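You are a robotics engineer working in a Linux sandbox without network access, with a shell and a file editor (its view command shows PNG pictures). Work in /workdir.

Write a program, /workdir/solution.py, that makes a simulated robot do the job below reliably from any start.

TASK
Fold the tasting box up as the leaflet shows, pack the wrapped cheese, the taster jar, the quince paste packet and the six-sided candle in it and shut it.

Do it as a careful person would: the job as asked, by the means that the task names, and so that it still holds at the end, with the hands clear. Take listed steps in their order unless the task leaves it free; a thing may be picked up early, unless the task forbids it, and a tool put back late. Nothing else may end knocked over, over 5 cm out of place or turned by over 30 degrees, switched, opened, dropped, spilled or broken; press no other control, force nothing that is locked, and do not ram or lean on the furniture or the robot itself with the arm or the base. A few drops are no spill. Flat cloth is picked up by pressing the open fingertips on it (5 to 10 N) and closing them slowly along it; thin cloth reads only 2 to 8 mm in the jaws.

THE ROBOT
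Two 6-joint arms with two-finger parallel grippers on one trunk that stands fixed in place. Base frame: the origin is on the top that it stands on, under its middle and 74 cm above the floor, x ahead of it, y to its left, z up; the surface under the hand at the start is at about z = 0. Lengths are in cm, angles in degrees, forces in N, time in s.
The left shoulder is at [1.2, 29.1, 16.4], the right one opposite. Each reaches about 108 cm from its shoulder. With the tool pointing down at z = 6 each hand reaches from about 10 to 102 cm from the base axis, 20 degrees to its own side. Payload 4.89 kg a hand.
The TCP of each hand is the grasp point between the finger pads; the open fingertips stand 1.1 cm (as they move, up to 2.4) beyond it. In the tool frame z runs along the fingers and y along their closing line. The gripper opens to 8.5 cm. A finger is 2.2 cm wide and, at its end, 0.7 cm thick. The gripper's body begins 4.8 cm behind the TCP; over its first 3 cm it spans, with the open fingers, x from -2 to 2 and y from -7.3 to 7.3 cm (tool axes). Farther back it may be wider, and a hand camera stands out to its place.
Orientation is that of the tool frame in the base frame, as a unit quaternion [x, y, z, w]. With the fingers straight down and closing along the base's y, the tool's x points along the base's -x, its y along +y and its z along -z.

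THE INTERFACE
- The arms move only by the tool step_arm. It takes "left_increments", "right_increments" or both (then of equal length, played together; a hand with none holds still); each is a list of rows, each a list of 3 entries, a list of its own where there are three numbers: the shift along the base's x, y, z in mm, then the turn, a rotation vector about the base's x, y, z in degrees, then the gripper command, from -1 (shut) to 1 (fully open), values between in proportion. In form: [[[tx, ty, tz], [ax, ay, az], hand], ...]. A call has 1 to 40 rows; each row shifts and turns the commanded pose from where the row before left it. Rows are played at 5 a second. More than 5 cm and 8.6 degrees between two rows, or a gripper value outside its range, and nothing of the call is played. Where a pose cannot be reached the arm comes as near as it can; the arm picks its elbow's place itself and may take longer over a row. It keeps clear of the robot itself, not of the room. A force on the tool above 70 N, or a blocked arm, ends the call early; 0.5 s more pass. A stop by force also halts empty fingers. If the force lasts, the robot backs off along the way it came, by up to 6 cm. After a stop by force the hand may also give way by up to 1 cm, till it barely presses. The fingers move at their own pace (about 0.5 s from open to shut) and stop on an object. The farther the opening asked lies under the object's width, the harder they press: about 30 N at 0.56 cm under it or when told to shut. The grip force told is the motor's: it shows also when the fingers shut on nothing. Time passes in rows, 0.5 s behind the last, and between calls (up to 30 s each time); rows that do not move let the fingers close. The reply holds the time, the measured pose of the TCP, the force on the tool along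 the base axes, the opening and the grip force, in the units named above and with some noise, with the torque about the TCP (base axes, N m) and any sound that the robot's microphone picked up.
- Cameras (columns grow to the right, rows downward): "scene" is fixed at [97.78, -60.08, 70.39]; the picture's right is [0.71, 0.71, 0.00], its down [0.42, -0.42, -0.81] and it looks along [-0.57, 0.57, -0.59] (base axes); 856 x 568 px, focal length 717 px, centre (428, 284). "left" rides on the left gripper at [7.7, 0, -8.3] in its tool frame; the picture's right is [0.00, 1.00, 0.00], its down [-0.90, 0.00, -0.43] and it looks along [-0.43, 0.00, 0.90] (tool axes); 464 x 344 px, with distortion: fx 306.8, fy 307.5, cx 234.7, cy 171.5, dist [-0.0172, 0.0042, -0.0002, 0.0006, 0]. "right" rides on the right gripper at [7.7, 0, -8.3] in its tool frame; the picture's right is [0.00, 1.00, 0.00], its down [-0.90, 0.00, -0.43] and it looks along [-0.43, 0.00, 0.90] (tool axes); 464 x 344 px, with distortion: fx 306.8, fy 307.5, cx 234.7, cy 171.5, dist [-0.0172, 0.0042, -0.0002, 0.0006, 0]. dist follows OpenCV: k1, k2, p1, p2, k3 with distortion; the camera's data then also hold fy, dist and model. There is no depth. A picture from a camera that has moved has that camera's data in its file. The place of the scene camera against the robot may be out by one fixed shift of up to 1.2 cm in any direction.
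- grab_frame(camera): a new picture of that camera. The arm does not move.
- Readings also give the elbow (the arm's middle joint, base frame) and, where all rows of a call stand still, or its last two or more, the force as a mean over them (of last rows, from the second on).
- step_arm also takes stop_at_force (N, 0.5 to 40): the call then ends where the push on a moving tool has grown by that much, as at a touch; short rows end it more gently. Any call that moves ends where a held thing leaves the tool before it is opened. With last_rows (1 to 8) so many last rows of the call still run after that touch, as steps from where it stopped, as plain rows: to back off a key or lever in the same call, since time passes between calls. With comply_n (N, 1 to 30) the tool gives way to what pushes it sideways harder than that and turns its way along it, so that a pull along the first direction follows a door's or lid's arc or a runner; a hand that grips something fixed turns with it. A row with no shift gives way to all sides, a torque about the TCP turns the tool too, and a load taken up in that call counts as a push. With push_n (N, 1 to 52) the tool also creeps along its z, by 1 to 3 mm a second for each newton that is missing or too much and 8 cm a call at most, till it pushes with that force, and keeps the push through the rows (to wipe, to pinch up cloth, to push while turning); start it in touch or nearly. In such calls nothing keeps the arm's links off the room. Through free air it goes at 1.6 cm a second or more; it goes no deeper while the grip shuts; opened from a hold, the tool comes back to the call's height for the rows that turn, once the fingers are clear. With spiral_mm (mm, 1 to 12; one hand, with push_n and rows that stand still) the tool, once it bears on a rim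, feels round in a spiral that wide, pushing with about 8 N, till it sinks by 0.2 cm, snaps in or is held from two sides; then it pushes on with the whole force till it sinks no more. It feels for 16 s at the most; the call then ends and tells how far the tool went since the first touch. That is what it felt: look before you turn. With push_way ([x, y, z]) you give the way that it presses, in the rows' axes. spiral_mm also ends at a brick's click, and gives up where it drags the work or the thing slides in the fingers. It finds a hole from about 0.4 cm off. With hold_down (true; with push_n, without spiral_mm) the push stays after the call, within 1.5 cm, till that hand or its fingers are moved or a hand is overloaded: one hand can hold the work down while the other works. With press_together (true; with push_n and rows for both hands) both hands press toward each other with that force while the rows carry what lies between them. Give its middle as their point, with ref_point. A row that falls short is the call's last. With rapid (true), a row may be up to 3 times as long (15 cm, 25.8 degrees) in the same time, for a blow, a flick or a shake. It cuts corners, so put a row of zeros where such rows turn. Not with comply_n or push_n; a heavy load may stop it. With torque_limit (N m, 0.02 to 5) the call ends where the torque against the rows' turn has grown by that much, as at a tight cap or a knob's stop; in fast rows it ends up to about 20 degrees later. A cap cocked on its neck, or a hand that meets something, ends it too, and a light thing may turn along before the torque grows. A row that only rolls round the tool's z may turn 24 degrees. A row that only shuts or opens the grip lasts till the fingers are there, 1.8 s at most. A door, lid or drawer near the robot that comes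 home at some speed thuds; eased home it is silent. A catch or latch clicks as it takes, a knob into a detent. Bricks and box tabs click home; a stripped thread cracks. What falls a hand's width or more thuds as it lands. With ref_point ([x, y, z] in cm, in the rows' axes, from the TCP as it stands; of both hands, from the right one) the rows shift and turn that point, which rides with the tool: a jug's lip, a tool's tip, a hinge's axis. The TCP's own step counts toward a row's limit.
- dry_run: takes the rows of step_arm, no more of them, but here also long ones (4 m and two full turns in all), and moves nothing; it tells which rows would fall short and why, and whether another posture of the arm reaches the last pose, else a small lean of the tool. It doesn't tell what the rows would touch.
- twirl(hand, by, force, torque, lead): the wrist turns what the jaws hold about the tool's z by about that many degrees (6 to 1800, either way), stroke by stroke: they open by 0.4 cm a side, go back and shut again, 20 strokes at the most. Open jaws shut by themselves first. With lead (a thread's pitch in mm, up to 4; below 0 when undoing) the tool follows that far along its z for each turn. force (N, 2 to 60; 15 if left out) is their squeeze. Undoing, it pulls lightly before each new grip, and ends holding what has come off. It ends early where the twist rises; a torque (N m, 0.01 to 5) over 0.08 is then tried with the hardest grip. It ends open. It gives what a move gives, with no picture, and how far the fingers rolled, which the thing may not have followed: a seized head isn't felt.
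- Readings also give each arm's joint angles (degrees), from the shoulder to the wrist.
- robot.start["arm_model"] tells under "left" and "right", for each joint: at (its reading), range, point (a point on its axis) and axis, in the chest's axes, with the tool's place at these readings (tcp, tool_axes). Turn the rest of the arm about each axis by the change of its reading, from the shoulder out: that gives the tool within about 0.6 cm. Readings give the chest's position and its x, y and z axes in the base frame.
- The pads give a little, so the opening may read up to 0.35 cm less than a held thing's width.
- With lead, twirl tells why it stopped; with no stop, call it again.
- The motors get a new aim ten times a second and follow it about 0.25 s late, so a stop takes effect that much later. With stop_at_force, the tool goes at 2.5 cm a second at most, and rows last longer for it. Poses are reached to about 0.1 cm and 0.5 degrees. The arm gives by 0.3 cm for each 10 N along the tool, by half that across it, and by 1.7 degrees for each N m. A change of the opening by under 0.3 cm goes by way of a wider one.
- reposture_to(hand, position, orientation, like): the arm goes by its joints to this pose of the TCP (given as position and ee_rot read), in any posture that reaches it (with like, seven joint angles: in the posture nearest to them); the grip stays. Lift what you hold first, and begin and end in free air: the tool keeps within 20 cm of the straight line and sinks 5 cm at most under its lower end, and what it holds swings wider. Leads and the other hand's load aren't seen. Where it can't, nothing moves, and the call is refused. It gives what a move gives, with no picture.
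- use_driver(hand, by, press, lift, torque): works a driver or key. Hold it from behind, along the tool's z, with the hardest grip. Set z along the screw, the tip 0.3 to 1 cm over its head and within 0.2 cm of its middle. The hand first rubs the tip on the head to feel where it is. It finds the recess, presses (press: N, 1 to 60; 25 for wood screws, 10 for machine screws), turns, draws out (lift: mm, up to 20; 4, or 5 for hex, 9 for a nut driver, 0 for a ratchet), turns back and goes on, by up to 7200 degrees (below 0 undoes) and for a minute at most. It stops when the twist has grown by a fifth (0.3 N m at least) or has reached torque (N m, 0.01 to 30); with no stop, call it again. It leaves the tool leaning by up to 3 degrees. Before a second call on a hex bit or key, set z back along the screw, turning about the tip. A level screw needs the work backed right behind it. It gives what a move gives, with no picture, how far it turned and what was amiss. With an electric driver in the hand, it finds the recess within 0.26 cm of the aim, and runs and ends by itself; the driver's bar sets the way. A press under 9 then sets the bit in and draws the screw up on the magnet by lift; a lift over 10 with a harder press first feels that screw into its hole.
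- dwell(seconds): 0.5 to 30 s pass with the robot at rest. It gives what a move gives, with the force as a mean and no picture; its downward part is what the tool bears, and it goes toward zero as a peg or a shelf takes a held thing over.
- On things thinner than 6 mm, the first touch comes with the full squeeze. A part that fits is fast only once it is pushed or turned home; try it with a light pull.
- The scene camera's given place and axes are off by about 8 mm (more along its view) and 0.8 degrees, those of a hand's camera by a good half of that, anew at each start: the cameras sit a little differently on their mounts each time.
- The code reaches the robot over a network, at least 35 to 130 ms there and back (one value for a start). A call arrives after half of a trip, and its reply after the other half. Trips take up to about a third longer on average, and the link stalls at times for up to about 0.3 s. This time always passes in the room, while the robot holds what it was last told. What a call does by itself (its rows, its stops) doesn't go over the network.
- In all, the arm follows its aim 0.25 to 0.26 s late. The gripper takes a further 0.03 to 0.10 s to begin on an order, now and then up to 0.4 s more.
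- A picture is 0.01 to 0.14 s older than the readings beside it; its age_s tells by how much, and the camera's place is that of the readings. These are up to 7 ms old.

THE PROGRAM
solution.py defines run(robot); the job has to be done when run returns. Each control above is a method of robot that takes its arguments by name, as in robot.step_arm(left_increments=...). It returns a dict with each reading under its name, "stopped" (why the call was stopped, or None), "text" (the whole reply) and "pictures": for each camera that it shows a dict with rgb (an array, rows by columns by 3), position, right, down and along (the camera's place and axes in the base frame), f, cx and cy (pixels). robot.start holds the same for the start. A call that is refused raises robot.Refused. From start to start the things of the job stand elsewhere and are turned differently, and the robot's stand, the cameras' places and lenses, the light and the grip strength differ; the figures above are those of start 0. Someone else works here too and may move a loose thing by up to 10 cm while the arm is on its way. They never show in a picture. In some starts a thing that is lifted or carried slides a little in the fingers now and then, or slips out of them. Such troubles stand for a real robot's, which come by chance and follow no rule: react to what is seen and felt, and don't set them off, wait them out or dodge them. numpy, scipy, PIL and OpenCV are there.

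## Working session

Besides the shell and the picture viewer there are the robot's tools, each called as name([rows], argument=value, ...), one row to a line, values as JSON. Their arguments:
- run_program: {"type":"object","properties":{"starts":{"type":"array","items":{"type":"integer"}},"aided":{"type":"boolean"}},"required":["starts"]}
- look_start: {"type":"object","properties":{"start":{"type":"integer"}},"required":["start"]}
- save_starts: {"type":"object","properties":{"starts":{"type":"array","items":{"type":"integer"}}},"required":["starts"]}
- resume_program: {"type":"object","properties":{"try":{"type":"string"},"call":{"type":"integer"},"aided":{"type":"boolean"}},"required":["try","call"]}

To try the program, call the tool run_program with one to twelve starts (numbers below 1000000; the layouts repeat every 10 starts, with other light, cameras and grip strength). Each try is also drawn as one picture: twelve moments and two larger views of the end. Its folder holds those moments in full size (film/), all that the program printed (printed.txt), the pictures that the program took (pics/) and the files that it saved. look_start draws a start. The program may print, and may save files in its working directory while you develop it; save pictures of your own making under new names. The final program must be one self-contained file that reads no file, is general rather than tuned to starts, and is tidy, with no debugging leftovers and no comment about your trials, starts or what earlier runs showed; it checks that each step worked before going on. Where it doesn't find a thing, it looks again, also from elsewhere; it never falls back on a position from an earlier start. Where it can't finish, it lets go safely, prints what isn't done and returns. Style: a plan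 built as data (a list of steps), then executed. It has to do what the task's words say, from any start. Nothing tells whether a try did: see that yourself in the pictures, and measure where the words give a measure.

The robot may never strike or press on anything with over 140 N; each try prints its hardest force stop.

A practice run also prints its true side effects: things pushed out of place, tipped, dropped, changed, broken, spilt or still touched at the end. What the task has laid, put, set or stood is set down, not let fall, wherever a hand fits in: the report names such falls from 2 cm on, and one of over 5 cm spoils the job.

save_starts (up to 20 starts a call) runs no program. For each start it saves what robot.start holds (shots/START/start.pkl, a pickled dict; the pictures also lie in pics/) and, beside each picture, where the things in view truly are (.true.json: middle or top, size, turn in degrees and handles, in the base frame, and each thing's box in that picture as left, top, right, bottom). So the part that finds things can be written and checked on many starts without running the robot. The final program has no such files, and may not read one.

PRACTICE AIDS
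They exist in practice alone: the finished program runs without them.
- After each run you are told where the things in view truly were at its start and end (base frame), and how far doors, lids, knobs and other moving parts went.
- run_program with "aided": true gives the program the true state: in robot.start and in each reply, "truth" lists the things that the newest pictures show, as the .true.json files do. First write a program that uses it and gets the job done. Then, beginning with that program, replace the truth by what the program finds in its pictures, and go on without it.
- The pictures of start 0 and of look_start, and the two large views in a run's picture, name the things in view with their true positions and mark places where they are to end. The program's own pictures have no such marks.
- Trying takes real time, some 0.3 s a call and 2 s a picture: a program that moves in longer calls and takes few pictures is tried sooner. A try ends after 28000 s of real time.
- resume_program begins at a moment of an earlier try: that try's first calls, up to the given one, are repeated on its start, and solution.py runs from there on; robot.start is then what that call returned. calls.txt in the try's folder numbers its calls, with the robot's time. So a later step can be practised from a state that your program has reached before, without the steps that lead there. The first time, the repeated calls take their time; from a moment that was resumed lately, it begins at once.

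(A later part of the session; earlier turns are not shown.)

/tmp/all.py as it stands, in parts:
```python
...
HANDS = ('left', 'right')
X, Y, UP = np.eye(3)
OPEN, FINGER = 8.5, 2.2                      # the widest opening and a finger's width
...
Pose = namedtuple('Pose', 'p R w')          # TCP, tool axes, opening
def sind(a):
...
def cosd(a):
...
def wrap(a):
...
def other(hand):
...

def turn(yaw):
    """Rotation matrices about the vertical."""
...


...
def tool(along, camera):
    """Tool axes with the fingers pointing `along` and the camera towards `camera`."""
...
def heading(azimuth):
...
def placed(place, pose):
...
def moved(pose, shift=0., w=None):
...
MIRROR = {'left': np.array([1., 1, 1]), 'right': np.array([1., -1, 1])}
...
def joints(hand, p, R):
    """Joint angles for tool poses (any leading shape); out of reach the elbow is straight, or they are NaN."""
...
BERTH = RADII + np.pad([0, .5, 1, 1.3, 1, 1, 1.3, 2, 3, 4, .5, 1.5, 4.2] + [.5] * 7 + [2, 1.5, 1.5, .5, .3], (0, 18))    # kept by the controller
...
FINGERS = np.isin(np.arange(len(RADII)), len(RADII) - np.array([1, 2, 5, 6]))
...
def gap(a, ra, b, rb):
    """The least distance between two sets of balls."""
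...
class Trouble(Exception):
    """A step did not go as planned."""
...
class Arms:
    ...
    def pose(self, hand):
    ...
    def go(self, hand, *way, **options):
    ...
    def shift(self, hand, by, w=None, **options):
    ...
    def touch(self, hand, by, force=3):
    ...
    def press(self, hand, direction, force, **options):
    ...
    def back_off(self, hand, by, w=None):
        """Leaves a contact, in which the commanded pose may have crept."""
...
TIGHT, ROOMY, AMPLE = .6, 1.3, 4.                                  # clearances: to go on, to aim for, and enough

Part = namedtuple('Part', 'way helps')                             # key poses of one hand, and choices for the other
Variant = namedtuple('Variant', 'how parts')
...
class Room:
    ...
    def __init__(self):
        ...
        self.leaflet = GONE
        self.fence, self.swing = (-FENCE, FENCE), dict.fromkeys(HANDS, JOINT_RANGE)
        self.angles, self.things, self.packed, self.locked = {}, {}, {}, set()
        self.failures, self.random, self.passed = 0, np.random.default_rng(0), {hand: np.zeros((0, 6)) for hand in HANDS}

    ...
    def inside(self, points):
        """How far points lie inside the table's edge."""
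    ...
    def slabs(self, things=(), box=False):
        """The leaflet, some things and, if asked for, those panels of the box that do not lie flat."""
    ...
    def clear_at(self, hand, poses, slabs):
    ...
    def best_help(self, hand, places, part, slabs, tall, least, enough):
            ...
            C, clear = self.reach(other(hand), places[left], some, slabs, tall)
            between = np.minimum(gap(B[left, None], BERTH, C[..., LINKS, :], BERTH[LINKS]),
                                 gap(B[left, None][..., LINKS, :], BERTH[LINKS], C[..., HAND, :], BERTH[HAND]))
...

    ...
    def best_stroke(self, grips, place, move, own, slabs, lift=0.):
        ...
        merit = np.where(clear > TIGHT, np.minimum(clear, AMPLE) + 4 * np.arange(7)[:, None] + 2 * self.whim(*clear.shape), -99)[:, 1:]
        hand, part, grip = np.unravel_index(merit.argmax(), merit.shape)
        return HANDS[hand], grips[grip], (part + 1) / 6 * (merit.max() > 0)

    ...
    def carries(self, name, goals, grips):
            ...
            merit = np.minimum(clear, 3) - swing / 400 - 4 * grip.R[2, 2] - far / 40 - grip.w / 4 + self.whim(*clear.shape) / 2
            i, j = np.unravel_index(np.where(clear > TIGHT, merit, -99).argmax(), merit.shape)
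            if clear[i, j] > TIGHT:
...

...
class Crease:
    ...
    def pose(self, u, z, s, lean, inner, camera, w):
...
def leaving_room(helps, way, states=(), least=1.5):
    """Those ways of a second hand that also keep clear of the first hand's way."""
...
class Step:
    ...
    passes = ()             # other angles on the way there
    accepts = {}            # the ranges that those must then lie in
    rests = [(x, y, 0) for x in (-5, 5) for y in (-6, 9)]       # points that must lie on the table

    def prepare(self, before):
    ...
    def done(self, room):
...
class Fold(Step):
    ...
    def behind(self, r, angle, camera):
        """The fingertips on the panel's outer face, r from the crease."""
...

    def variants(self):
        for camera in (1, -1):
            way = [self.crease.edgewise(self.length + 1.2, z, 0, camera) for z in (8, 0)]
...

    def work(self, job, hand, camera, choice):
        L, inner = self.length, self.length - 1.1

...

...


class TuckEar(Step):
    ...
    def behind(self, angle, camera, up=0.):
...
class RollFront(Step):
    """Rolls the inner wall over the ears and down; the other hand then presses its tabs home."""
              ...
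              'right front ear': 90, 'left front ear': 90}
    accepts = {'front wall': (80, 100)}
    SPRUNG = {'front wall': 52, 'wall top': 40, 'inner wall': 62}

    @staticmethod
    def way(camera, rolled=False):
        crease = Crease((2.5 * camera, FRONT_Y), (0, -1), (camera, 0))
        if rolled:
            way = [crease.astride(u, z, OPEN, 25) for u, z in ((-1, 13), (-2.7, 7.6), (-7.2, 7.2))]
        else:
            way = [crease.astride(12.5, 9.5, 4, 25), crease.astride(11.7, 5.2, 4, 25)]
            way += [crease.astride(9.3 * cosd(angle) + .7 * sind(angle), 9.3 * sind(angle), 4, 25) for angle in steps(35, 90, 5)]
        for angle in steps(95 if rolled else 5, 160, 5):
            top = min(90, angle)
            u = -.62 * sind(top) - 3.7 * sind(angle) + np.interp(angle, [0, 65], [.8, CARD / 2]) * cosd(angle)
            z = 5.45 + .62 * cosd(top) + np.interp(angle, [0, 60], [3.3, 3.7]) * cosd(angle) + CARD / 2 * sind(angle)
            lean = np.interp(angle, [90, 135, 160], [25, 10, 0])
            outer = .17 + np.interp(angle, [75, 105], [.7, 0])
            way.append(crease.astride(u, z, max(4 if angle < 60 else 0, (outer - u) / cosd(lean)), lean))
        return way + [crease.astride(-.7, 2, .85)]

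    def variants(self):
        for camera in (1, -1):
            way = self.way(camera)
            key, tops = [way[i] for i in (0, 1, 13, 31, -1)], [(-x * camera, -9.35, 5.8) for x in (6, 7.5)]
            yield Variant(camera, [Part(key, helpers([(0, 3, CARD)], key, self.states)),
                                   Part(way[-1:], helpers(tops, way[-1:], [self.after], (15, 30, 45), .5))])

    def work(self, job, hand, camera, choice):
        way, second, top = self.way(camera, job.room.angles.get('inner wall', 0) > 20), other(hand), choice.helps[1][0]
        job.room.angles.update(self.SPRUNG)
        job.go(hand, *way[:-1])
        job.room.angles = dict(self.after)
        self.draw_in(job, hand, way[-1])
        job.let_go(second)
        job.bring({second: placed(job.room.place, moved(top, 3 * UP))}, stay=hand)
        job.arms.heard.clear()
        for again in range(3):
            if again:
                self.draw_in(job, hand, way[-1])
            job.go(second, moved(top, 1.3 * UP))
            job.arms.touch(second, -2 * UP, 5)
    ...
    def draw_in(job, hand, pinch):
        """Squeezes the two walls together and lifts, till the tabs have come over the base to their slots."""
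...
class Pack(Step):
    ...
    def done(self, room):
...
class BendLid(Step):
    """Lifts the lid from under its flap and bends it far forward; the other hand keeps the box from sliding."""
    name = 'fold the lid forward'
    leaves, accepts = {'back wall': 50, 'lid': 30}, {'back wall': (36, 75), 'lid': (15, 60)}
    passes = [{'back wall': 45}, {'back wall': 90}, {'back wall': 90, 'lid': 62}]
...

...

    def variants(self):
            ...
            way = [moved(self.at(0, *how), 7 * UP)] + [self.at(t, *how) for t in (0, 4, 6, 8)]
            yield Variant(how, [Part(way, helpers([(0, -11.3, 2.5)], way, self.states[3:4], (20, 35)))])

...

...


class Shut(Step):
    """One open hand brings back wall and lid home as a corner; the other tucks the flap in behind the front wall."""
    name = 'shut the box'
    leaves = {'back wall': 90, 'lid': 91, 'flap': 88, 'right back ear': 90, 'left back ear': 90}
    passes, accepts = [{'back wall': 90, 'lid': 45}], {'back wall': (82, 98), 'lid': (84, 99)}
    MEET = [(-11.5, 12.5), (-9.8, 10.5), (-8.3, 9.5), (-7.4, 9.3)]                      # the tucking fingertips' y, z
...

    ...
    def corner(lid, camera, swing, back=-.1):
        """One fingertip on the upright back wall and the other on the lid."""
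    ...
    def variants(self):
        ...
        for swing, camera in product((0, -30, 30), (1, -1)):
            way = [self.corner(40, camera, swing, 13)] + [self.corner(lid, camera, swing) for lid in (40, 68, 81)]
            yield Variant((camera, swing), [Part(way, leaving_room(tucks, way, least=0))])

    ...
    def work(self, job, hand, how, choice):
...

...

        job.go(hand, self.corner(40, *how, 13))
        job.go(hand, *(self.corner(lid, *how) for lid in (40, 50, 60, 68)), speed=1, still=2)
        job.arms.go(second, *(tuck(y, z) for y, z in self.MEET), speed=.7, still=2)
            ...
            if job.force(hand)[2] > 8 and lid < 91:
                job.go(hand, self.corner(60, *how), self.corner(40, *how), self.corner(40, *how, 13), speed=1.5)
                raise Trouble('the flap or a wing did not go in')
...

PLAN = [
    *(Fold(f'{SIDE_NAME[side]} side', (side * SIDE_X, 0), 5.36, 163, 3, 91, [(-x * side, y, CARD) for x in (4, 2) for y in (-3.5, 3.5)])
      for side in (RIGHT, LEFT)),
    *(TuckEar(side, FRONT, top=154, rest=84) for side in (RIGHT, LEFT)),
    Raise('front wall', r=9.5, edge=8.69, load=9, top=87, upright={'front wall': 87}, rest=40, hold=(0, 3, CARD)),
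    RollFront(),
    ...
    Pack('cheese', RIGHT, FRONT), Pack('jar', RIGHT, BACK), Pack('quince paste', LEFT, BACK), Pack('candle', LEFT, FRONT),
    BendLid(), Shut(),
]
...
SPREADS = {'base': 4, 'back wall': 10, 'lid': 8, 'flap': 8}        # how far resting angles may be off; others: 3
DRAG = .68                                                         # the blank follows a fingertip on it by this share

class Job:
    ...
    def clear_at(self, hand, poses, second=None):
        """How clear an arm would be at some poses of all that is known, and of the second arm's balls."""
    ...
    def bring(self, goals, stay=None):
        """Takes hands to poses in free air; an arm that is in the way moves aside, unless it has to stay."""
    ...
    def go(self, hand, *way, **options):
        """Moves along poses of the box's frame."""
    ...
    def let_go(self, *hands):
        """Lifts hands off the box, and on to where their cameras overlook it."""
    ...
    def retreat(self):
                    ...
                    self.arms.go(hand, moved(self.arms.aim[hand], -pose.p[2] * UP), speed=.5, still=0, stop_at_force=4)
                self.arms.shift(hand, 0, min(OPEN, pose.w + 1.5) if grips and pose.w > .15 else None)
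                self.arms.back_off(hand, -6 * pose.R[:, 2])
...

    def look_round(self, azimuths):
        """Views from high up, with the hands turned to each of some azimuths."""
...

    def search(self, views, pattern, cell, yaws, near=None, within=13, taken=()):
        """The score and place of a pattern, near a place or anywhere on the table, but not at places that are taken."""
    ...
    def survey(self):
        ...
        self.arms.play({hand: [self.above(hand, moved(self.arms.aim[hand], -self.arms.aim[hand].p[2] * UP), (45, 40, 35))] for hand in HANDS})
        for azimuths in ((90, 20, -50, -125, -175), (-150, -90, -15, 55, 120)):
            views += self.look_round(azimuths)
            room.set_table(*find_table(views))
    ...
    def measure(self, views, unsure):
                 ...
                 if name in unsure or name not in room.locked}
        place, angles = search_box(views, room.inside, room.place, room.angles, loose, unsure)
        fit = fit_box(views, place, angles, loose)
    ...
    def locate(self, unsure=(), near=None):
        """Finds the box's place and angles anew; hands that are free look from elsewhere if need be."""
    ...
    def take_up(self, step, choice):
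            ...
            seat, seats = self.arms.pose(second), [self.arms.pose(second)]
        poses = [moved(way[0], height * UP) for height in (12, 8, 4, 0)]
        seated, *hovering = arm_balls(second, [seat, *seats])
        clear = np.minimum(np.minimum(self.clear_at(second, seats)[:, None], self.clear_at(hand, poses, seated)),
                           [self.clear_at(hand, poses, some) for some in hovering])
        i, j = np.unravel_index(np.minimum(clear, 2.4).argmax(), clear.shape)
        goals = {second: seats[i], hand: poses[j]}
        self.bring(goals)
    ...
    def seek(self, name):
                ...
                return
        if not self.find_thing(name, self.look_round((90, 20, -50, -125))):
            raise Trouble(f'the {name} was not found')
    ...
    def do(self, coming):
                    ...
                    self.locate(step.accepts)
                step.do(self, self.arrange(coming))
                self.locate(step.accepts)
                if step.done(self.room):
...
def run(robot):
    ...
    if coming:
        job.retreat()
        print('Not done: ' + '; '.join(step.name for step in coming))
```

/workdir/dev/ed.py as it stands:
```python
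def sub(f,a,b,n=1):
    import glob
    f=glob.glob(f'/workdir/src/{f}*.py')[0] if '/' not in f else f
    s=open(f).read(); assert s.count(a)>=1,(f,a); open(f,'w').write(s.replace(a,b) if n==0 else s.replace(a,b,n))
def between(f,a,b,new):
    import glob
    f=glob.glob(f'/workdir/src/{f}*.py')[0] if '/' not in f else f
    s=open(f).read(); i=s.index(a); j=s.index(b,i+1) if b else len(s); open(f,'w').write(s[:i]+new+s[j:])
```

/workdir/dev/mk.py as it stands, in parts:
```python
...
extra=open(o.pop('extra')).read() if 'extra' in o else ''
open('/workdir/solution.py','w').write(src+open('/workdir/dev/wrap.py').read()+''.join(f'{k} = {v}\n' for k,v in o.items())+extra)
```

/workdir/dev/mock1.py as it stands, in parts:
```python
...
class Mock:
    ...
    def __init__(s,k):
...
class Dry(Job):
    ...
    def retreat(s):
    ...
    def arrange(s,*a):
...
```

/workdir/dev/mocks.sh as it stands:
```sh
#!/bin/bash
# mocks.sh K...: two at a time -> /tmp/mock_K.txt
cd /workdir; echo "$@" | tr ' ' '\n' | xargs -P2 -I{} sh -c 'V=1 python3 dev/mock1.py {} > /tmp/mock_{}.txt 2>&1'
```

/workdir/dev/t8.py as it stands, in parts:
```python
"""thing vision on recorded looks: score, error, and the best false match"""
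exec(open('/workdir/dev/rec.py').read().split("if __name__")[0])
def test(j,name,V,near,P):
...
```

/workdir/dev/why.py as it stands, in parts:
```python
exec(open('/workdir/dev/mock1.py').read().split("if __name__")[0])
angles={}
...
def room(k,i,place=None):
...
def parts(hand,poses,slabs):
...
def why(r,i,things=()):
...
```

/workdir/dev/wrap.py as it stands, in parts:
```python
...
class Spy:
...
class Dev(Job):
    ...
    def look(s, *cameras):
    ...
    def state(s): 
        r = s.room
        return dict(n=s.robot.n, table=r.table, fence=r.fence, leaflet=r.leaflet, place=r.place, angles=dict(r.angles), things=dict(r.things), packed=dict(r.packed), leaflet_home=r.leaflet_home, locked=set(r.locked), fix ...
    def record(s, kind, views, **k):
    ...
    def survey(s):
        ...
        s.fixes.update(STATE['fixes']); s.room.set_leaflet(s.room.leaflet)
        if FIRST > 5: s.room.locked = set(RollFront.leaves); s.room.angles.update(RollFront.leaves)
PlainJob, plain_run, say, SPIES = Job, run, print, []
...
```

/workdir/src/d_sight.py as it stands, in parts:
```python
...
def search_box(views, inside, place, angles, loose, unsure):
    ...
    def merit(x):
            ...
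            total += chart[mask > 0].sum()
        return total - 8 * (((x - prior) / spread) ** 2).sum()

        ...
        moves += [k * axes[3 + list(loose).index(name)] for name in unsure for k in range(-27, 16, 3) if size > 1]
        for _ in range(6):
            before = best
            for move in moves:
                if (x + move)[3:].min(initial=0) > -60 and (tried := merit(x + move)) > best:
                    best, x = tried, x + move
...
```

```bash
cd /workdir && cat > /tmp/e.py <<'E'
exec(open('/workdir/dev/ed.py').read())
# --- survey: one more, leaning, look
between('g_','    def look_round(self, azimuths):','    def search(','''    def look_round(self, looks=ROUND):
        """Views from high up, with the hands turned to each of some azimuths and raised towards it."""
        views = []
        for azimuth, raised in looks:
            ahead = {hand: heading(azimuth) * MIRROR[hand] for hand in HANDS}
            self.bring({hand: Pose([34, 27, 45] * MIRROR[hand], tool(way * sind(raised) - UP * cosd(raised), -way), OPEN)
                        for hand, way in ahead.items()})
            views += self.look(*HANDS)
        return views + self.look('scene')

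''')
sub('g_','''DRAG = .68 ''','''ROUND = (90, 0), (20, 0), (-50, 0), (-125, 0), (-175, 0), (-165, 28)
SECOND_ROUND = (-150, 0), (-90, 0), (-15, 0), (55, 0), (120, 0)
DRAG = .68 ''')
sub('g_','''        for azimuths in ((90, 20, -50, -125, -175), (-150, -90, -15, 55, 120)):
            views += self.look_round(azimuths)''','''        for looks in (ROUND, SECOND_ROUND):
            views += self.look_round(looks)''')
sub('g_','self.look_round((90, 20, -50, -125))','self.look_round()')
# --- RollFront
sub('f_',"""    accepts = {'front wall': (80, 100)}
""","""    accepts = {'front wall': (72, 180)}
""")
between('f_','''    def work(self, job, hand, camera, choice):
        way, second, top''','    @staticmethod\n    def draw_in','''    @staticmethod
    def clicked(job):
        return job.arms.heard.count('click') >= 2

    def do(self, job, choice):
        if not self.done(job.room):
            job.arms.heard, job.room.locked = [], {}
        if not self.clicked(job):
            super().do(job, choice)
        job.room.locked = self.leaves

    def work(self, job, hand, camera, choice):
        way, second, top = self.way(camera, job.room.angles.get('inner wall', 0) > 20), other(hand), choice.helps[1][0]
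        job.room.angles.update(self.SPRUNG)
        job.go(hand, *way[:-1])
        job.room.angles = dict(self.after)
        self.draw_in(job, hand, way[-1])
        job.let_go(second)
        for again in range(3):
            if self.clicked(job):
                break
            if again:
                self.draw_in(job, hand, way[-1])
            job.bring({second: placed(job.room.place, moved(top, 3 * UP))}, stay=hand)
            job.go(second, moved(top, 1.3 * UP))
            job.arms.touch(second, -2 * UP, 5)
            for force in (15, 28, 42):
                if force < 20 or not self.clicked(job):
                    job.arms.press(second, -UP, force)
            job.arms.back_off(second, 4 * UP)
        job.go(hand, moved(way[-1], w=4), still=2)
        job.go(hand, moved(way[-1], 7 * UP, 4))
        if not self.clicked(job):
            job.room.angles.update(self.SPRUNG)
            raise Trouble('the tabs did not click')

''')
sub('e_',"self.angles, self.things, self.packed, self.locked = {}, {}, {}, set()","self.angles, self.things, self.packed, self.locked = {}, {}, {}, {}")
sub('g_',"search_box(views, room.inside, room.place, room.angles, loose, unsure)","search_box(views, room.inside, room.place, {**room.angles, **room.locked}, loose, unsure)")
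sub('/workdir/dev/wrap.py','locked=set(r.locked)','locked=dict(r.locked)')
sub('/workdir/dev/wrap.py','s.room.locked = set(RollFront.leaves)','s.room.locked = dict(RollFront.leaves)')
sub('/workdir/dev/rec.py',"    V=[]\n","    V=[]; j.room.locked=dict.fromkeys(j.room.locked,90)\n")
# --- helper over the table
sub('e_',"Part = namedtuple('Part', 'way helps')                             # key poses of one hand, and choices for the other",
 "Part = namedtuple('Part', 'way helps presses', defaults=[True])    # one hand's key poses, and choices for the other")
sub('e_','''            between = np.minimum(gap(B[left, None], BERTH''','''            if part.presses:
                clear = np.minimum(clear, self.inside(C[..., 0, FINGERS, :]).min(-1) + .3)
            between = np.minimum(gap(B[left, None], BERTH''')
sub('f_',"self.states[3:4], (20, 35)))])","self.states[3:4], (20, 35)), presses=False)])")
sub('f_',"leaving_room(tucks, way, least=0))])","leaving_room(tucks, way, least=0), presses=False)])")
# --- retreat
sub('g_',"self.arms.shift(hand, 0, min(OPEN, pose.w + 1.5) if grips and pose.w > .15 else None)","self.arms.shift(hand, 0, min(OPEN, pose.w + 1.5) if pose.w > .15 else None, still=2)")
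# --- Shut / BendLid
sub('g_','''        poses = [moved(way[0], height * UP) for height in (12, 8, 4, 0)]
''','''        poses = [moved(way[0], height * UP) for height in range(0, 13, 2)]
''')
sub('g_','''        i, j = np.unravel_index(np.minimum(clear, 2.4).argmax(), clear.shape)
''','''        free_below = np.minimum.accumulate(self.clear_at(hand, poses)) > 0
        i, j = np.unravel_index(((np.minimum(clear, 2.4) + 1e-3 * np.arange(len(poses))) * free_below).argmax(), clear.shape)
''')
sub('f_',"{'back wall': 50, 'lid': 30}, {'back wall': (36, 75), 'lid': (15, 60)}","{'back wall': 42, 'lid': 28}, {'back wall': (28, 80), 'lid': (10, 70)}")
sub('f_',"{'back wall': (82, 98), 'lid': (84, 99)}","{'back wall': (80, 110), 'lid': (82, 115)}")
sub('f_',"way = [self.corner(40, camera, swing, 13)] + [","way = [self.behind(camera, swing), self.corner(40, camera, swing, 11)]\n            way += [")
sub('f_','''    def variants(self):
        spots = [(-16, 13), (-16, 13), self.MEET''','''    def behind(self, *how):
        return moved(self.corner(40, *how, 15), w=0.)

    def variants(self):
        spots = [(-16, 13)] * 3 + [self.MEET''')
sub('f_',"        job.go(hand, self.corner(40, *how, 13))\n","        job.go(hand, self.behind(*how))\n        job.go(hand, self.corner(40, *how, 12), speed=1)\n")
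sub('f_',"self.corner(40, *how), self.corner(40, *how, 13), speed=1.5)","self.corner(40, *how), self.corner(40, *how, 12), self.behind(*how), speed=1.5)")
sub('f_',"self.corner(40, camera, swing, 11)]","self.corner(40, camera, swing, 12)]")
E
python3 /tmp/e.py && grep -n "spots = " src/f_*.py && cat dev/mock1.py dev/ms.py
```

```text
365:        spots = [(-16, 13)] * 3 + [self.MEET[-1], self.TUCK[-1][1:]]
"""Kinematic dry run of src/*.py with an oracle in place of the cameras."""
import sys,pickle,json,glob,time,os
os.environ['OMP_NUM_THREADS']=os.environ['OPENBLAS_NUM_THREADS']='1'
exec(compile(''.join(open(f).read() for f in sorted(glob.glob('/workdir/src/*.py'))),'/tmp/all.py','exec'))
open('/tmp/all.py','w').write(''.join(open(f).read() for f in sorted(glob.glob('/workdir/src/*.py'))))
np.set_printoptions(precision=1,suppress=True,linewidth=200)
L=pickle.load(open('/workdir/dev/layouts.pkl','rb'))
for k,c in {0:(17.7,1.6,88),1:(16.2,-2.5,92),9:(17.9,1.4,89),2:(-16,8,90),3:(-26,14,90),4:(-21,11,90),6:(-21,14,90),7:(-21,13,90)}.items(): L[k]['leaflet']=np.array(c,float)
for k in (5,8): L[k]['leaflet']=np.array([*put(L[k]['leaflet'],[0,9.65,0])[:2],L[k]['leaflet'][2]])
L[6]['leaflet']=np.array([-17.4,9.3,95])
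def jitter(k):
    g=np.random.default_rng(k); b=L[k%10]; s=np.array([g.uniform(-4,4),g.uniform(-9,9),0])
    for _ in range(5000):
        d=dict(table=(b['table'][0]+s,b['table'][1]),leaflet=b['leaflet']+s+g.uniform(-1,1,3)*[2,4,6],place=b['place']+s+g.uniform(-1,1,3)*[3,5,14],things={})
        r=Room(); r.set_table(*d['table']); r.leaflet=d['leaflet']; F=Footprint(outlines([{}])); C=r.fixed_circles()
        if F.gaps(d['place'][None],C[3:]).min()<1 or Footprint([LEAFLET_FOOT]).gaps(d['leaflet'][None],FEET).min()<-1 or r.inside(put(d['place'],[(x,y,0) for x in(-7,7) for y in(-15,30)])).min()<0: 
            if _%50==49: s*=.8
            continue
        for n,p in b['things'].items():
            for _ in range(300):
                q=p+s+g.uniform(-1,1,3)*[10,8,180]; c=np.array([[*q[:2],3.5]]); O=np.vstack([C,r.thing_circles(r.things)])
                if r.inside(c)[0]>3 and F.gaps(d['place'][None],c).min()>.5 and (np.linalg.norm(O[:,:2]-q[:2],axis=1)-O[:,2]).min()>5: r.things[n]=q; break
        if len(r.things)==4: d['things']=r.things; return d
class Mock:
    class Refused(Exception): pass
    def __init__(s,k):
        s.start=pickle.load(open(f'/workdir/shots/{k%10}/start.pkl','rb')); s.s={a:b for a,b in s.start.items() if a!='pictures'}; s.s['text']=''; s.s['left_grasp_force']=s.s['right_grasp_force']=0; s.job=None; s.worst={}; s.calls=0
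    def step_arm(s,**kw):
        s.s=dict(s.s,stopped=None,text=''); n=set(); s.calls+=1; P={}
        for h in HANDS:
            rows=kw.get(h+'_increments'); P[h]=[]
            if rows is None: continue
            n.add(len(rows)); json.dumps(rows); total=np.zeros(3)
            if 'stop_at_force' in kw and kw['stop_at_force']<5.5: rows=rows[:max(1,len(rows)*55//100)]; s.s['stopped']=f'row {len(rows)} as much as was asked'
            for d,a,g in rows:
                assert np.linalg.norm(d)<=50 and np.linalg.norm(a)<=8.6 and -1<=g<=1,(d,a,g)
                total+=d
                s.s[h+'_position']=list(np.array(s.s[h+'_position'])+np.array(d)/10); r=Rotation.from_rotvec(a,degrees=True)*Rotation.from_quat(s.s[h+'_ee_rot']); s.s[h+'_ee_rot']=list(r.as_quat()); s.s[h+'_grip_width']=4.25*(g+1)
                P[h].append(Pose(np.array(s.s[h+'_position']),r.as_matrix(),4.25*(g+1)))
        assert len(n)==1 and 1<=max(n)<=40; s.s['clock']+=.2*max(n)+.65
        if 'push_n' in kw:
            s.s['text']='heard: click'
            for h in HANDS: s.s[h+'_ft_force']=list(-np.array(kw['push_way'])*kw['push_n'])
        B={}
        for h in HANDS:
            p=P[h] or [Pose(np.array(s.s[h+'_position']),Rotation.from_quat(s.s[h+'_ee_rot']).as_matrix(),s.s[h+'_grip_width'])]
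            r=Room(); r.fence=(-99,99); B[h],c=r.clear_at(h,p,leaflet_slabs(s.leaflet))
            if P[h]: s.note('room '+h,c.min())
        s.note('arms',apart(B['left'],B['right']).min()+.5)
        return s.s
    def note(s,what,v):
        if not v>.3 and v<s.worst.get(what,9): s.worst[what]=round(float(v),1)
class Stop(BaseException): pass
class Dry(Job):
    def look(s,*c): return []
    def survey(s):
        s.arms.play({hand: [s.above(hand, moved(s.arms.aim[hand], -s.arms.aim[hand].p[2] * UP), (45, 40, 35))] for hand in HANDS})
        s.look_round((90, 20, -50, -125, -175))
        r=s.room; d=L[s.k]; r.set_table(*d['table']); r.place,r.things=d['place'].copy(),dict(d['things']); r.set_leaflet(d['leaflet'])
        for hand, (y, side) in product(HANDS, ((-8, 80), (22, -80))):
            point = put(r.place, y * Y); home = SHOULDER * MIRROR[hand] - point
            s.look_at(hand, point, np.degrees(np.arctan2(home[1], home[0])) + side)
    def travel(s,hand,goal):
        t=time.time(); ok=Job.travel(s,hand,goal)
        if not ok and os.environ.get('V'): print('       no route',hand,joints(hand,*s.arms.pose(hand)[:2]),joints(hand,*goal[:2]),'other',joints(other(hand),*s.arms.pose(other(hand))[:2]),s.arms.pose(other(hand)).p,s.arms.pose(hand).p,s.clear_at(hand,[s.arms.pose(hand)],s.balls_of(other(hand))),'->',goal.p,s.clear_at(hand,[goal]),s.clear_at(hand,[goal],s.balls_of(other(hand))),round(time.time()-t,1))
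        return ok
    def retreat(s):
        s.nt=getattr(s,'nt',0)+1
        if s.nt>int(os.environ.get('NT',5)): raise Stop()
        Job.retreat(s)
    def measure(s,*a): return True
    def find_thing(s,*a): return True
    def bear_on(s,hand,pose,inward,load): s.go(hand,pose); return .4
    def feel_table(s,h,p): s.go(h,p); return 0.
    def force(s,h): return np.array([6*np.sign(s.tip(h)[0]),0,0])
    def drag(s,h,*a):
        w=s.arms.width; s.arms.width=lambda h:.3; a[-1]==10 and print('HIGH'); Job.drag(s,h,*a); s.arms.width=w
    def find_leaflet(s,v): return True
    def move_leaflet(s,g):
        a=s.room.leaflet; s.robot.leaflet=np.array([300,0,0.]); Job.move_leaflet(s,g); s.robot.leaflet=s.room.leaflet; print('     leaflet',a,'->',s.room.leaflet)
    def set_down(s,h,p,g): s.arms.go(h,placed(p,g)); return True
    def check_held(s,*a): pass
    def stroke(s,goal):
        a=s.room.place; Job.stroke(s,goal); print('     stroke',a,'->',s.room.place,'goal',goal)
    def park(s,name,*a):
        b=s.room.things[name]; Job.park(s,name,*a); print('     park',name,b,'->',s.room.things[name])
    def arrange(s,*a):
        c=Job.arrange(s,*a); s.c=c; return c
    def do(s,coming):
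        t=time.time(); s.n=0; ok=Job.do(s,coming); print(f'  {coming[0].name[:26]:26} {s.c.hand} {s.c.score:.1f} t={s.arms.last["clock"]:.0f} cpu {time.time()-t:.0f}',s.robot.worst or '',flush=True); s.robot.worst={}; return ok
if __name__=='__main__':
    t=time.time(); angles={}
    for step in PLAN: step.prepare(angles); angles=step.after
    print('prepare',round(time.time()-t,1),[[len(p.helps or ()) for v in s.options for p in v.parts] for s in PLAN])
    for k in map(int,sys.argv[1:]):
        if k>9: L[k]=jitter(k)
        print('==',k); r=Mock(k); r.leaflet=L[k]['leaflet']; j=Dry(r); j.k=k; j.survey(); print('survey',round(r.s['clock']),r.worst); r.worst={}; coming=list(PLAN)
        try:
            while coming and j.do(coming): del coming[0]
            if j.room.leaflet_home is not None: j.move_leaflet(j.room.leaflet_home)
        except (Trouble,Stop,Exception) as e: print('TROUBLE',repr(e), '' if isinstance(e,(Trouble,Stop)) else __import__('traceback').format_exc()[-400:])
        pickle.dump((vars(j.room),len(PLAN)-len(coming)),open(f'/tmp/fail_{k}.pkl','wb'))
        print('left',len(coming),'calls',r.calls)
"""ms.py K...: one line per mock log"""
import sys,re,os
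for k in sys.argv[1:]:
    if not os.path.exists(f'/tmp/mock_{k}.txt'): continue
    out=[]; nr=0; t='?'
    for l in open(f'/tmp/mock_{k}.txt'):
        m=re.match(r'  (\S.{25}) (left|right) ([\d.]+) t=(\d+) cpu (\d+) ?(.*)',l)
        if m: out.append(f"{m[2][0].upper()}"+(m[3] if float(m[3])<2 else '')+(f"(cpu{m[5]})" if int(m[5])>25 else '')+m[6]); t=m[4]
        elif 'no route' in l: nr+=1
        elif l.startswith(('prepare','==','survey')): out.append(l[l.find('{'):].strip() if l.startswith('survey') and '{}' not in l else '')
        elif l.strip().startswith('stroke'): out.append('s')
        elif l.strip().startswith('park'): out.append('p')
        elif l.strip().startswith('leaflet'): out.append('LF')
        else: out.append('<'+re.sub(r'\s+',' ',l.strip())[:100]+'>')
    print(k,' '.join(filter(None,out)),'t',t,'noroute',nr)
```

```bash
cd /workdir && cat > /tmp/e.py <<'E'
exec(open('/workdir/dev/ed.py').read())
sub('e_',"self.inside(C[..., 0, FINGERS, :]).min(-1) + .3)","self.inside(C[..., 0, -1, :]) - .1)")
between('g_','        free_below = ','        goals = {second: seats[i]','''        own = self.clear_at(hand, poses)
        merit = np.minimum(clear, 2.4) + .01 * np.arange(len(poses))
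        i, j = best_index(np.where(np.minimum.accumulate(own) >= min(own[0], .3), merit, -99))
''')
sub('a_','''def turn(yaw):''','''def best_index(values):
    return np.unravel_index(values.argmax(), values.shape)


def turn(yaw):''')
sub('e_',"hand, part, grip = np.unravel_index(merit.argmax(), merit.shape)","hand, part, grip = best_index(merit)")
sub('e_',"i, j = np.unravel_index(np.where(clear > TIGHT, merit, -99).argmax(), merit.shape)","i, j = best_index(np.where(clear > TIGHT, merit, -99))")
sub('d_',"        return total - 8 * (((x - prior) / spread) ** 2).sum()","        return total - 8 * (((x - prior) / spread) ** 2).sum() - 100 * max(0, -1.5 - points[:, 2].min())")
sub('d_',"""        for _ in range(6):
            before = best""","""        moves += [12 * heading(azimuth) @ axes[:3] for azimuth in range(0, 360, 45) if size > 2]
        for _ in range(6):
            before = best""")
sub('d_',"if (x + move)[3:].min(initial=0) > -60 and","if np.abs((x + move)[3:] - 35).max(initial=0) < 95 and")
# going back a step
sub('f_',"""    accepts = {}            # the ranges that those must then lie in
""","""    accepts = {}            # the ranges that those must then lie in
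    needs = None            # an earlier step that a failed try of this one may undo
""")
sub('f_',"""    name = 'shut the box'
""","""    name = 'shut the box'
""")
sub('f_',"""    @staticmethod
    def corner(""","""    def __init__(self, needs):
        self.needs = needs

    @staticmethod
    def corner(""")
sub('f_',"PLAN = [\n","BEND_LID = BendLid()\nPLAN = [\n")
sub('f_',"    BendLid(), Shut(),","    BEND_LID, Shut(needs=BEND_LID),")
sub('f_',"(28, 80), 'lid': (10, 70)}","(28, 125), 'lid': (10, 125)}")
sub('g_',"""                step.do(self, self.arrange(coming))
""","""                if self.room.failures and step.needs and not step.needs.done(self.room):
                    step.needs.do(self, self.arrange([step.needs, *coming]))
                    self.locate(step.accepts)
                step.do(self, self.arrange(coming))
""")
sub('g_',"""        job.retreat()
        print('Not done""","""        with suppress(Trouble, robot.Refused):
            job.retreat()
        print('Not done""")
sub('/workdir/dev/mock1.py',"s.look_round((90, 20, -50, -125, -175))","s.look_round()")
sub('/workdir/dev/mock1.py',"s.s['text']='heard: click'","s.s['text']='heard: click'")
E
python3 /tmp/e.py && NT=0 bash dev/mocks.sh 0 1 2 3 4 5 6 7 8 9 && python3 dev/ms.py 0 1 2 3 4 5 6 7 8 9
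```

```text
0 R L R s R R s R1.7 s R L s R p s R L s L p R R R R s L0.9(cpu28) LF s L(cpu30) LF <left 0 calls 408> t 1103 noroute 2
1 p s s L R s L1.8 s R R R L s L L L s R L LF p L R R LF p L L s L LF <left 0 calls 416> t 1112 noroute 1
2 L s R R R L L L R s L L L L p R R R R L s L <left 0 calls 330> t 901 noroute 2
3 R p s L R p s R R s R L s L L L p s L L L L L L s L{'room right': -0.2} s L <left 0 calls 384> t 1074 noroute 4
4 L s R R R1.7 R s R L p s L L L L L L L p L L L s L <left 0 calls 348> t 951 noroute 1
5 R L R R R R1.9 p s R L R s R L R L L L L s L1.0(cpu39) LF s L(cpu29) LF <left 0 calls 365> t 973 noroute 4
6 L s R R R L L L p p s L L L L L L L R R L s L <left 0 calls 339> t 919 noroute 1
7 R p s L R s R L R L L s L L L L L p L L p L L s L <left 0 calls 357> t 949 noroute 4
8 LF s s L L s L L L s L R R s R R R R p L L p L L R s L LF <left 0 calls 386> t 1077 noroute 3
9 R L R s R R p R p s R1.0{'arms': 0.2} L s L R L L R R R R s L1.0(cpu38) s L0.9 <left 0 calls 361> t 1019 noroute 2
```

```bash
cd /workdir && cat dev/why.py; tail -12 /tmp/mock_5.txt; tail -8 /tmp/mock_9.txt; for k in 20 25 29 21; do grep -E "CHOICE|== 1[67]" runs/054_start$k/log.txt | awk '/== 16/{f=1} f' | tr '\n' ' '; echo; done
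```

```text
exec(open('/workdir/dev/mock1.py').read().split("if __name__")[0])
angles={}
for step in PLAN: step.prepare(angles); angles=step.after
def room(k,i,place=None):
    r=Room(); d=L[k]; r.set_table(*d['table']); r.set_leaflet(d['leaflet']); r.place,r.things=d['place'].copy() if place is None else np.array(place,float),dict(d['things']); r.angles=PLAN[i].before; return r
def parts(hand,poses,slabs):
    p,R,w=map(np.array,zip(*poses)); q=joints(hand,p,R); B=balls(hand,q,w)
    d=dict(joint=np.minimum(q - JOINT_RANGE[:, 0], JOINT_RANGE[:, 1] - q)/3,table=(B[..., 2] - RADII)[..., 2:-8],mast=gap(B, RADII, MAST[:, :3], MAST[:, 3])[:,None],self=gap(B[..., OUTER, :], RADII[OUTER], B[..., ROOT, :], RADII[ROOT])[:,None],slab=(slab_gap(B, slabs) - RADII)[...,2:])
    if np.isnan(q).any(): return 'unreach'
    n=min(d,key=lambda n:d[n].min()); return f'{n}{tuple(map(int,np.unravel_index(d[n].argmin(),d[n].shape)))}={d[n].min():.1f}'
def why(r,i,things=()):
    st=PLAN[i]; here=r.place[None]; sl=r.slabs(things); print(st.name,'rests',r.inside(put(r.place,st.rests)).min().round(1),'sweep',st.sweep.gaps(here,r.fixed_circles()).min().round(1))
    for v in st.options:
        print(' ',v.how,end=': ')
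        for h in HANDS:
            for p in v.parts: print(h[0],parts(h,[placed(r.place,x) for x in p.way],sl),'help',r.best_help(h,here,p,sl,st.tall,0,4)[0].round(1),end='; ')
        print()
def failed(k):
    r=Room(); v,i=pickle.load(open(f'/tmp/fail_{k}.pkl','rb')); vars(r).update(v); return r,i
def draw(r,marks=(),S=3,title=''):
    I=np.full((170*S,130*S,3),255,'u1')
    px=lambda P:np.int32(np.column_stack([(np.asarray(P)[:,0]+45)*S,(85-np.asarray(P)[:,1])*S]))
    tb,hf=r.table; cv2.fillConvexPoly(I,px(put(tb,[[a*hf[0],b*hf[1],0] for a,b in((1,1),(1,-1),(-1,-1),(-1,1))])),(200,200,150))
    for x,y,q in FEET: cv2.circle(I,tuple(map(int,px([[x,y]])[0])),int(q*S),(60,60,60),-1)
    for lf,c in ((r.leaflet,(0,0,255)),):
        cv2.polylines(I,[px(put(lf,LEAFLET_FOOT@np.eye(3)[:2]))],True,(0,0,0),1); cv2.polylines(I,[px(put(lf,[[21,-9.6,0],[-21,-9.6,0]]))],False,c,2)
    for n,c in panel_corners(r.angles).items(): cv2.fillConvexPoly(I,px(put(r.place,c)),(110,160,200)); cv2.polylines(I,[px(put(r.place,c))],True,(40,60,90),1)
    for n,p in r.things.items(): cv2.fillConvexPoly(I,px(put(p,THINGS[n].outline@np.eye(3)[:2])),dict(c=(255,255,255),j=(0,120,200),q=(0,0,220))[n[0]] if n!='candle' else (0,220,240))
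    for P,c,q in marks:
        for p in (px(P) if len(P) else []): cv2.circle(I,tuple(map(int,p)),q,c,1)
    cv2.putText(I,title,(3,14),0,.5,(0,0,0),1); return I
  pack the cheese            left 4.0 t=717 cpu 0 
  pack the jar               left 4.0 t=739 cpu 0 
  pack the quince paste      left 4.0 t=761 cpu 0 
  pack the candle            left 4.0 t=783 cpu 0 
     stroke [ 40.5  -8.1 -34.1] -> [ 36.5 -38.1  -4.1] goal [ 36.5 -38.1  -4.1]
       no route right [  30.  -45.   90.   45.   90. -150.] [ -75.9  -34.4  148.8   96.9   59.2 -121.7] other [ 60.   28.9  77.5 123.2  79.  -32.4] [ 27.6 -31.6  22.6] [  5.9 -26.6  50. ] [5.9] -> [ 34.7 -50.3  12.4] [2.6] [-3.] 0.0
  fold the lid forward       left 1.0 t=850 cpu 39 
     leaflet [19.1 14.2 85. ] -> [39.1 49.2 85. ]
     stroke [ 36.5 -38.1  -4.1] -> [ 54.5 -29.1 -19.1] goal [ 54.5 -29.1 -19.1]
  shut the box               left 2.3 t=973 cpu 29 
     leaflet [39.1 49.2 85. ] -> [19.1 14.2 85. ]
left 0 calls 365
  pack the jar               right 3.7 t=829 cpu 0 
  pack the quince paste      right 4.0 t=855 cpu 0 
  pack the candle            right 3.2 t=888 cpu 0 
     stroke [ 44.8 -32.9  -7.7] -> [ 42.8 -32.9   7.3] goal [ 42.8 -32.9   7.3]
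  fold the lid forward       left 1.0 t=952 cpu 38 
     stroke [ 42.8 -32.9   7.3] -> [ 46.8 -38.9  -0.2] goal [ 46.8 -38.9  -0.2]
  shut the box               left 0.9 t=1019 cpu 16 
left 0 calls 361
== 16 fold the lid forward at call 581    CHOICE left (90, 180) 2.1 cpu 83 == 17 shut the box at call 629    CHOICE left (1, 30) 1.1 cpu 17    CHOICE left (1, 30) 1.1 cpu 19    CHOICE left (1, 30) 1.6 cpu 20 
== 16 fold the lid forward at call 479    CHOICE left (90, 180) 1.4 cpu 93 == 17 shut the box at call 525    CHOICE left (1, 30) 2.1 cpu 24 
== 16 fold the lid forward at call 522    CHOICE left (55, 180) 1.5 cpu 15    CHOICE left (55, 180) 1.5 cpu 0 == 17 shut the box at call 567    CHOICE left (1, 30) 1.1 cpu 14 
== 16 fold the lid forward at call 643    CHOICE left (90, 180) 2.0 cpu 12    CHOICE left (90, 180) 2.0 cpu 0 == 17 shut the box at call 688    CHOICE left (1, 30) 0.9 cpu 17 
```

```bash
cd /workdir && cat > /tmp/t.py <<'E'
exec(open('/workdir/dev/why.py').read())
r=room(9,17,(50,0,0))
for pl in ((50,0,0),(46,-10,0),(50,-10,-30),(50,0,30),(45,-20,-10)):
    r.place=np.array(pl,float); print(pl); why(r,17)
st=PLAN[17]
for pl in ((50,0,0),(46,-10,0)):
  for h in HANDS:
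    print(pl,h,[parts(h,[placed(pl,x) for x in w],r.slabs()) for w in st.options[0].parts[0].helps])
    print([joints(h,*placed(pl,w[0])[:2]) for w in st.options[0].parts[0].helps])
    print([joints(h,*placed(pl,w)[:2]) for w in st.options[0].parts[0].way])
print(r.swing,r.fence)
E
python3 /tmp/t.py
```

```text
(50, 0, 0)
shut the box rests 9.7 sweep 12.5
  (1, 0): l joint(2, 5)=-1.6 help [-99.]; r slab(0, 7)=-5.2 help [-99.]; 
  (-1, 0): l slab(2, 3)=0.5 help [-99.]; r slab(0, 7)=-5.2 help [-99.]; 
  (1, -30): l joint(4, 5)=-0.8 help [-99.]; r slab(0, 6)=-5.2 help [-99.]; 
  (-1, -30): l slab(2, 3)=-0.1 help [-99.]; r slab(0, 6)=-5.2 help [-99.]; 
  (1, 30): l joint(0, 5)=-0.6 help [-99.]; r slab(0, 10)=-5.0 help [-99.]; 
  (-1, 30): l slab(2, 3)=-0.4 help [-99.]; r slab(0, 10)=-5.0 help [-99.]; 
(46, -10, 0)
shut the box rests 13.7 sweep 9.0
  (1, 0): l joint(1, 5)=0.1 help [-99.]; r slab(0, 6)=-3.8 help [-99.]; 
  (-1, 0): l slab(2, 3)=0.6 help [-99.]; r slab(0, 6)=-3.8 help [-99.]; 
  (1, -30): l joint(3, 5)=-0.6 help [-99.]; r joint(0, 2)=-5.0 help [-99.]; 
  (-1, -30): l slab(2, 3)=0.1 help [-99.]; r joint(0, 2)=-5.0 help [-99.]; 
  (1, 30): l slab(2, 21)=-0.3 help [-99.]; r slab(0, 5)=3.7 help [-99.]; 
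  (-1, 30): l slab(2, 21)=-0.3 help [-99.]; r slab(0, 5)=3.7 help [-99.]; 
(50, -10, -30)
shut the box rests 5.9 sweep 10.3
  (1, 0): l slab(2, 3)=-0.5 help [-99.]; r slab(0, 5)=-5.2 help [-99.]; 
  (-1, 0): l slab(2, 3)=-0.5 help [-99.]; r slab(0, 5)=-5.2 help [-99.]; 
  (1, -30): l slab(3, 4)=-3.1 help [-99.]; r joint(0, 2)=-5.0 help [-99.]; 
  (-1, -30): l slab(3, 4)=-3.1 help [-99.]; r joint(0, 2)=-5.0 help [-99.]; 
  (1, 30): l slab(2, 3)=-0.7 help [-99.]; r joint(0, 2)=-5.0 help [-99.]; 
  (-1, 30): l slab(2, 3)=-0.7 help [-99.]; r joint(0, 2)=-5.0 help [-99.]; 
(50, 0, 30)
shut the box rests 7.4 sweep 4.1
  (1, 0): l self(0, 0)=-2.8 help [-99.]; r joint(4, 5)=3.5 help [-99.]; 
  (-1, 0): l self(0, 0)=-2.8 help [-99.]; r slab(0, 29)=2.7 help [-99.]; 
  (1, -30): l slab(0, 1)=0.6 help [-99.]; r slab(0, 10)=-5.8 help [-99.]; 
  (-1, -30): l slab(0, 1)=0.6 help [-99.]; r slab(0, 10)=-5.8 help [-99.]; 
  (1, 30): l self(0, 0)=-7.3 help [-99.]; r slab(0, 22)=-4.4 help [-99.]; 
  (-1, 30): l self(0, 0)=-7.3 help [-99.]; r slab(0, 22)=-4.4 help [-99.]; 
(45, -20, -10)
shut the box rests 13.2 sweep 8.0
  (1, 0): l joint(1, 5)=-1.5 help [-99.]; r slab(0, 5)=-1.5 help [-99.]; 
  (-1, 0): l slab(0, 3)=0.4 help [-99.]; r slab(0, 5)=-1.5 help [-99.]; 
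  (1, -30): l slab(2, 4)=-0.9 help [-99.]; r slab(1, 4)=-3.5 help [-99.]; 
  (-1, -30): l slab(2, 4)=-0.9 help [-99.]; r slab(1, 4)=-3.5 help [-99.]; 
  (1, 30): l slab(0, 3)=-0.6 help [-99.]; r slab(0, 5)=3.6 help [-99.]; 
  (-1, 30): l slab(0, 3)=-0.6 help [-99.]; r slab(0, 5)=3.6 help [-99.]; 
(50, 0, 0) left ['joint(0, 2)=-5.0', 'joint(0, 2)=-5.0', 'slab(0, 5)=2.2', 'slab(0, 5)=2.2', 'joint(0, 2)=-5.0', 'joint(0, 2)=-5.0']
[array([  52.7,   76.9,    0. ,   28.3,  119.8, -113.6]), array([ 52.7,  76.9,   0. ,  28.3, 119.8,  66.4]), array([  57.5,   56.7,   42.1,   65.4,  136.6, -137.8]), array([ 57.5,  56.7,  42.1,  65.4, 136.6,  42.2]), array([ 46.3,  77.2,   0. ,  22.9, 101.2, -98. ]), array([ 46.3,  77.2,   0. ,  22.9, 101.2,  82. ])]
[array([-19.9,  13.8, 130.4, 117. ,  38.3, 146.8]), array([-16. ,  14.5, 131.3, 123.2,  36.7, 152.6]), array([   0.1,   21.6,  130.5,  152.2,   33.5, -179.9]), array([  10.9,   17.9,  123.6,  148.4,   58. , -167.1]), array([  16.7,   18.5,  118.9,  143.6,   70.1, -162.2])]
(50, 0, 0) right ['joint(3, 5)=-1.2', 'slab(0, 1)=3.3', 'slab(4, 3)=3.0', 'slab(4, 3)=3.0', 'slab(4, 3)=3.0', 'slab(4, 3)=3.0']
[array([-12.2,   6.2, 128.3, 117.8,  36.8, 159.4]), array([-12.2,   6.2, 128.3, 117.8,  36.8, -20.6]), array([ -11.1,    5.1,  147.1,  177. ,   39.2, -149.2]), array([-11.1,   5.1, 147.1, 177. ,  39.2,  30.8]), array([ -6.6,  18.7, 105.4,  83.6,  48.9, 127.7]), array([ -6.6,  18.7, 105.4,  83.6,  48.9, -52.3])]
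[array([  54.8,   81.9,    0. ,   30.9,  118.7, -111.3]), array([  53.7,   81.7,    0. ,   31. ,  119.6, -112. ]), array([  48.8,   60.9,   41.3,   53.5,  123.3, -115.8]), array([  44.4,   44.1,   69.1,   89. ,  112.7, -130.7]), array([  41.5,   38.2,   79.8,  103.9,  105.4, -136.6])]
(46, -10, 0) left ['slab(0, 7)=-5.2', 'slab(0, 7)=-5.2', 'slab(0, 10)=-5.7', 'slab(0, 10)=-5.7', 'slab(3, 6)=-5.2', 'slab(3, 6)=-5.2']
[array([  58.1,   77.9,    0. ,   27.4,  115.6, -109.6]), array([ 58.1,  77.9,   0. ,  27.4, 115.6,  70.4]), array([  63.1,   77.7,    0. ,   39.8,  133.4, -131.4]), array([ 63.1,  77.7,   0. ,  39.8, 133.4,  48.6]), array([ 52. ,  78. ,   0. ,  23.2,  96.6, -94.6]), array([52. , 78. ,  0. , 23.2, 96.6, 85.4])]
[array([ -7.3,  13.8, 137.8, 140.6,  34.2, 166.9]), array([ -2.9,  16.3, 137.2, 149.1,  33.6, 174.7]), array([  13.6,   27.6,  129.5,  176.6,   35.9, -156.3]), array([  23.6,   21.8,  120.4,  156.6,   60.3, -152.5]), array([  28.7,   22.4,  114.2,  147. ,   71.9, -149.6])]
(46, -10, 0) right ['slab(0, 1)=2.6', 'slab(0, 1)=2.6', 'joint(0, 5)=-0.0', 'joint(4, 2)=2.5', 'slab(0, 1)=2.7', 'slab(0, 1)=2.7']
[array([-27.6,  -0.4, 130.3,  96.4,  43.4, 137.7]), array([-27.6,  -0.4, 130.3,  96.4,  43.4, -42.3]), array([-32.9, -14.8, 151.5, 132.6,  35.1, 175. ]), array([-32.9, -14.8, 151.5, 132.6,  35.1,  -5. ]), array([-18.5,  13.6, 110.8,  77.5,  57.1, 116.9]), array([-18.5,  13.6, 110.8,  77.5,  57.1, -63.1])]
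[array([  53.1,   67.1,   28.7,   45.4,  120. , -112.5]), array([  51.9,   60.7,   41.4,   52.2,  121. , -113.4]), array([  45.9,   44.4,   73. ,   70.1,  125.5, -118.1]), array([  40.6,   31.3,   91.9,  100.5,  114.2, -134.5]), array([  36.9,   26.3,  100.2,  113.6,  106.5, -141.2])]
{'left': array([[-170.,  170.],
       [ -95.,  112.],
       [  15.,  164.],
       [ -66.,  273.],
       [  12.,  168.],
       [-175.,  175.]]), 'right': array([[-170.,  170.],
       [ -95.,  112.],
       [  15.,  164.],
       [ -66.,  273.],
       [  12.,  168.],
       [-175.,  175.]])} (np.float64(-86.19999237060547), 67.0)
```

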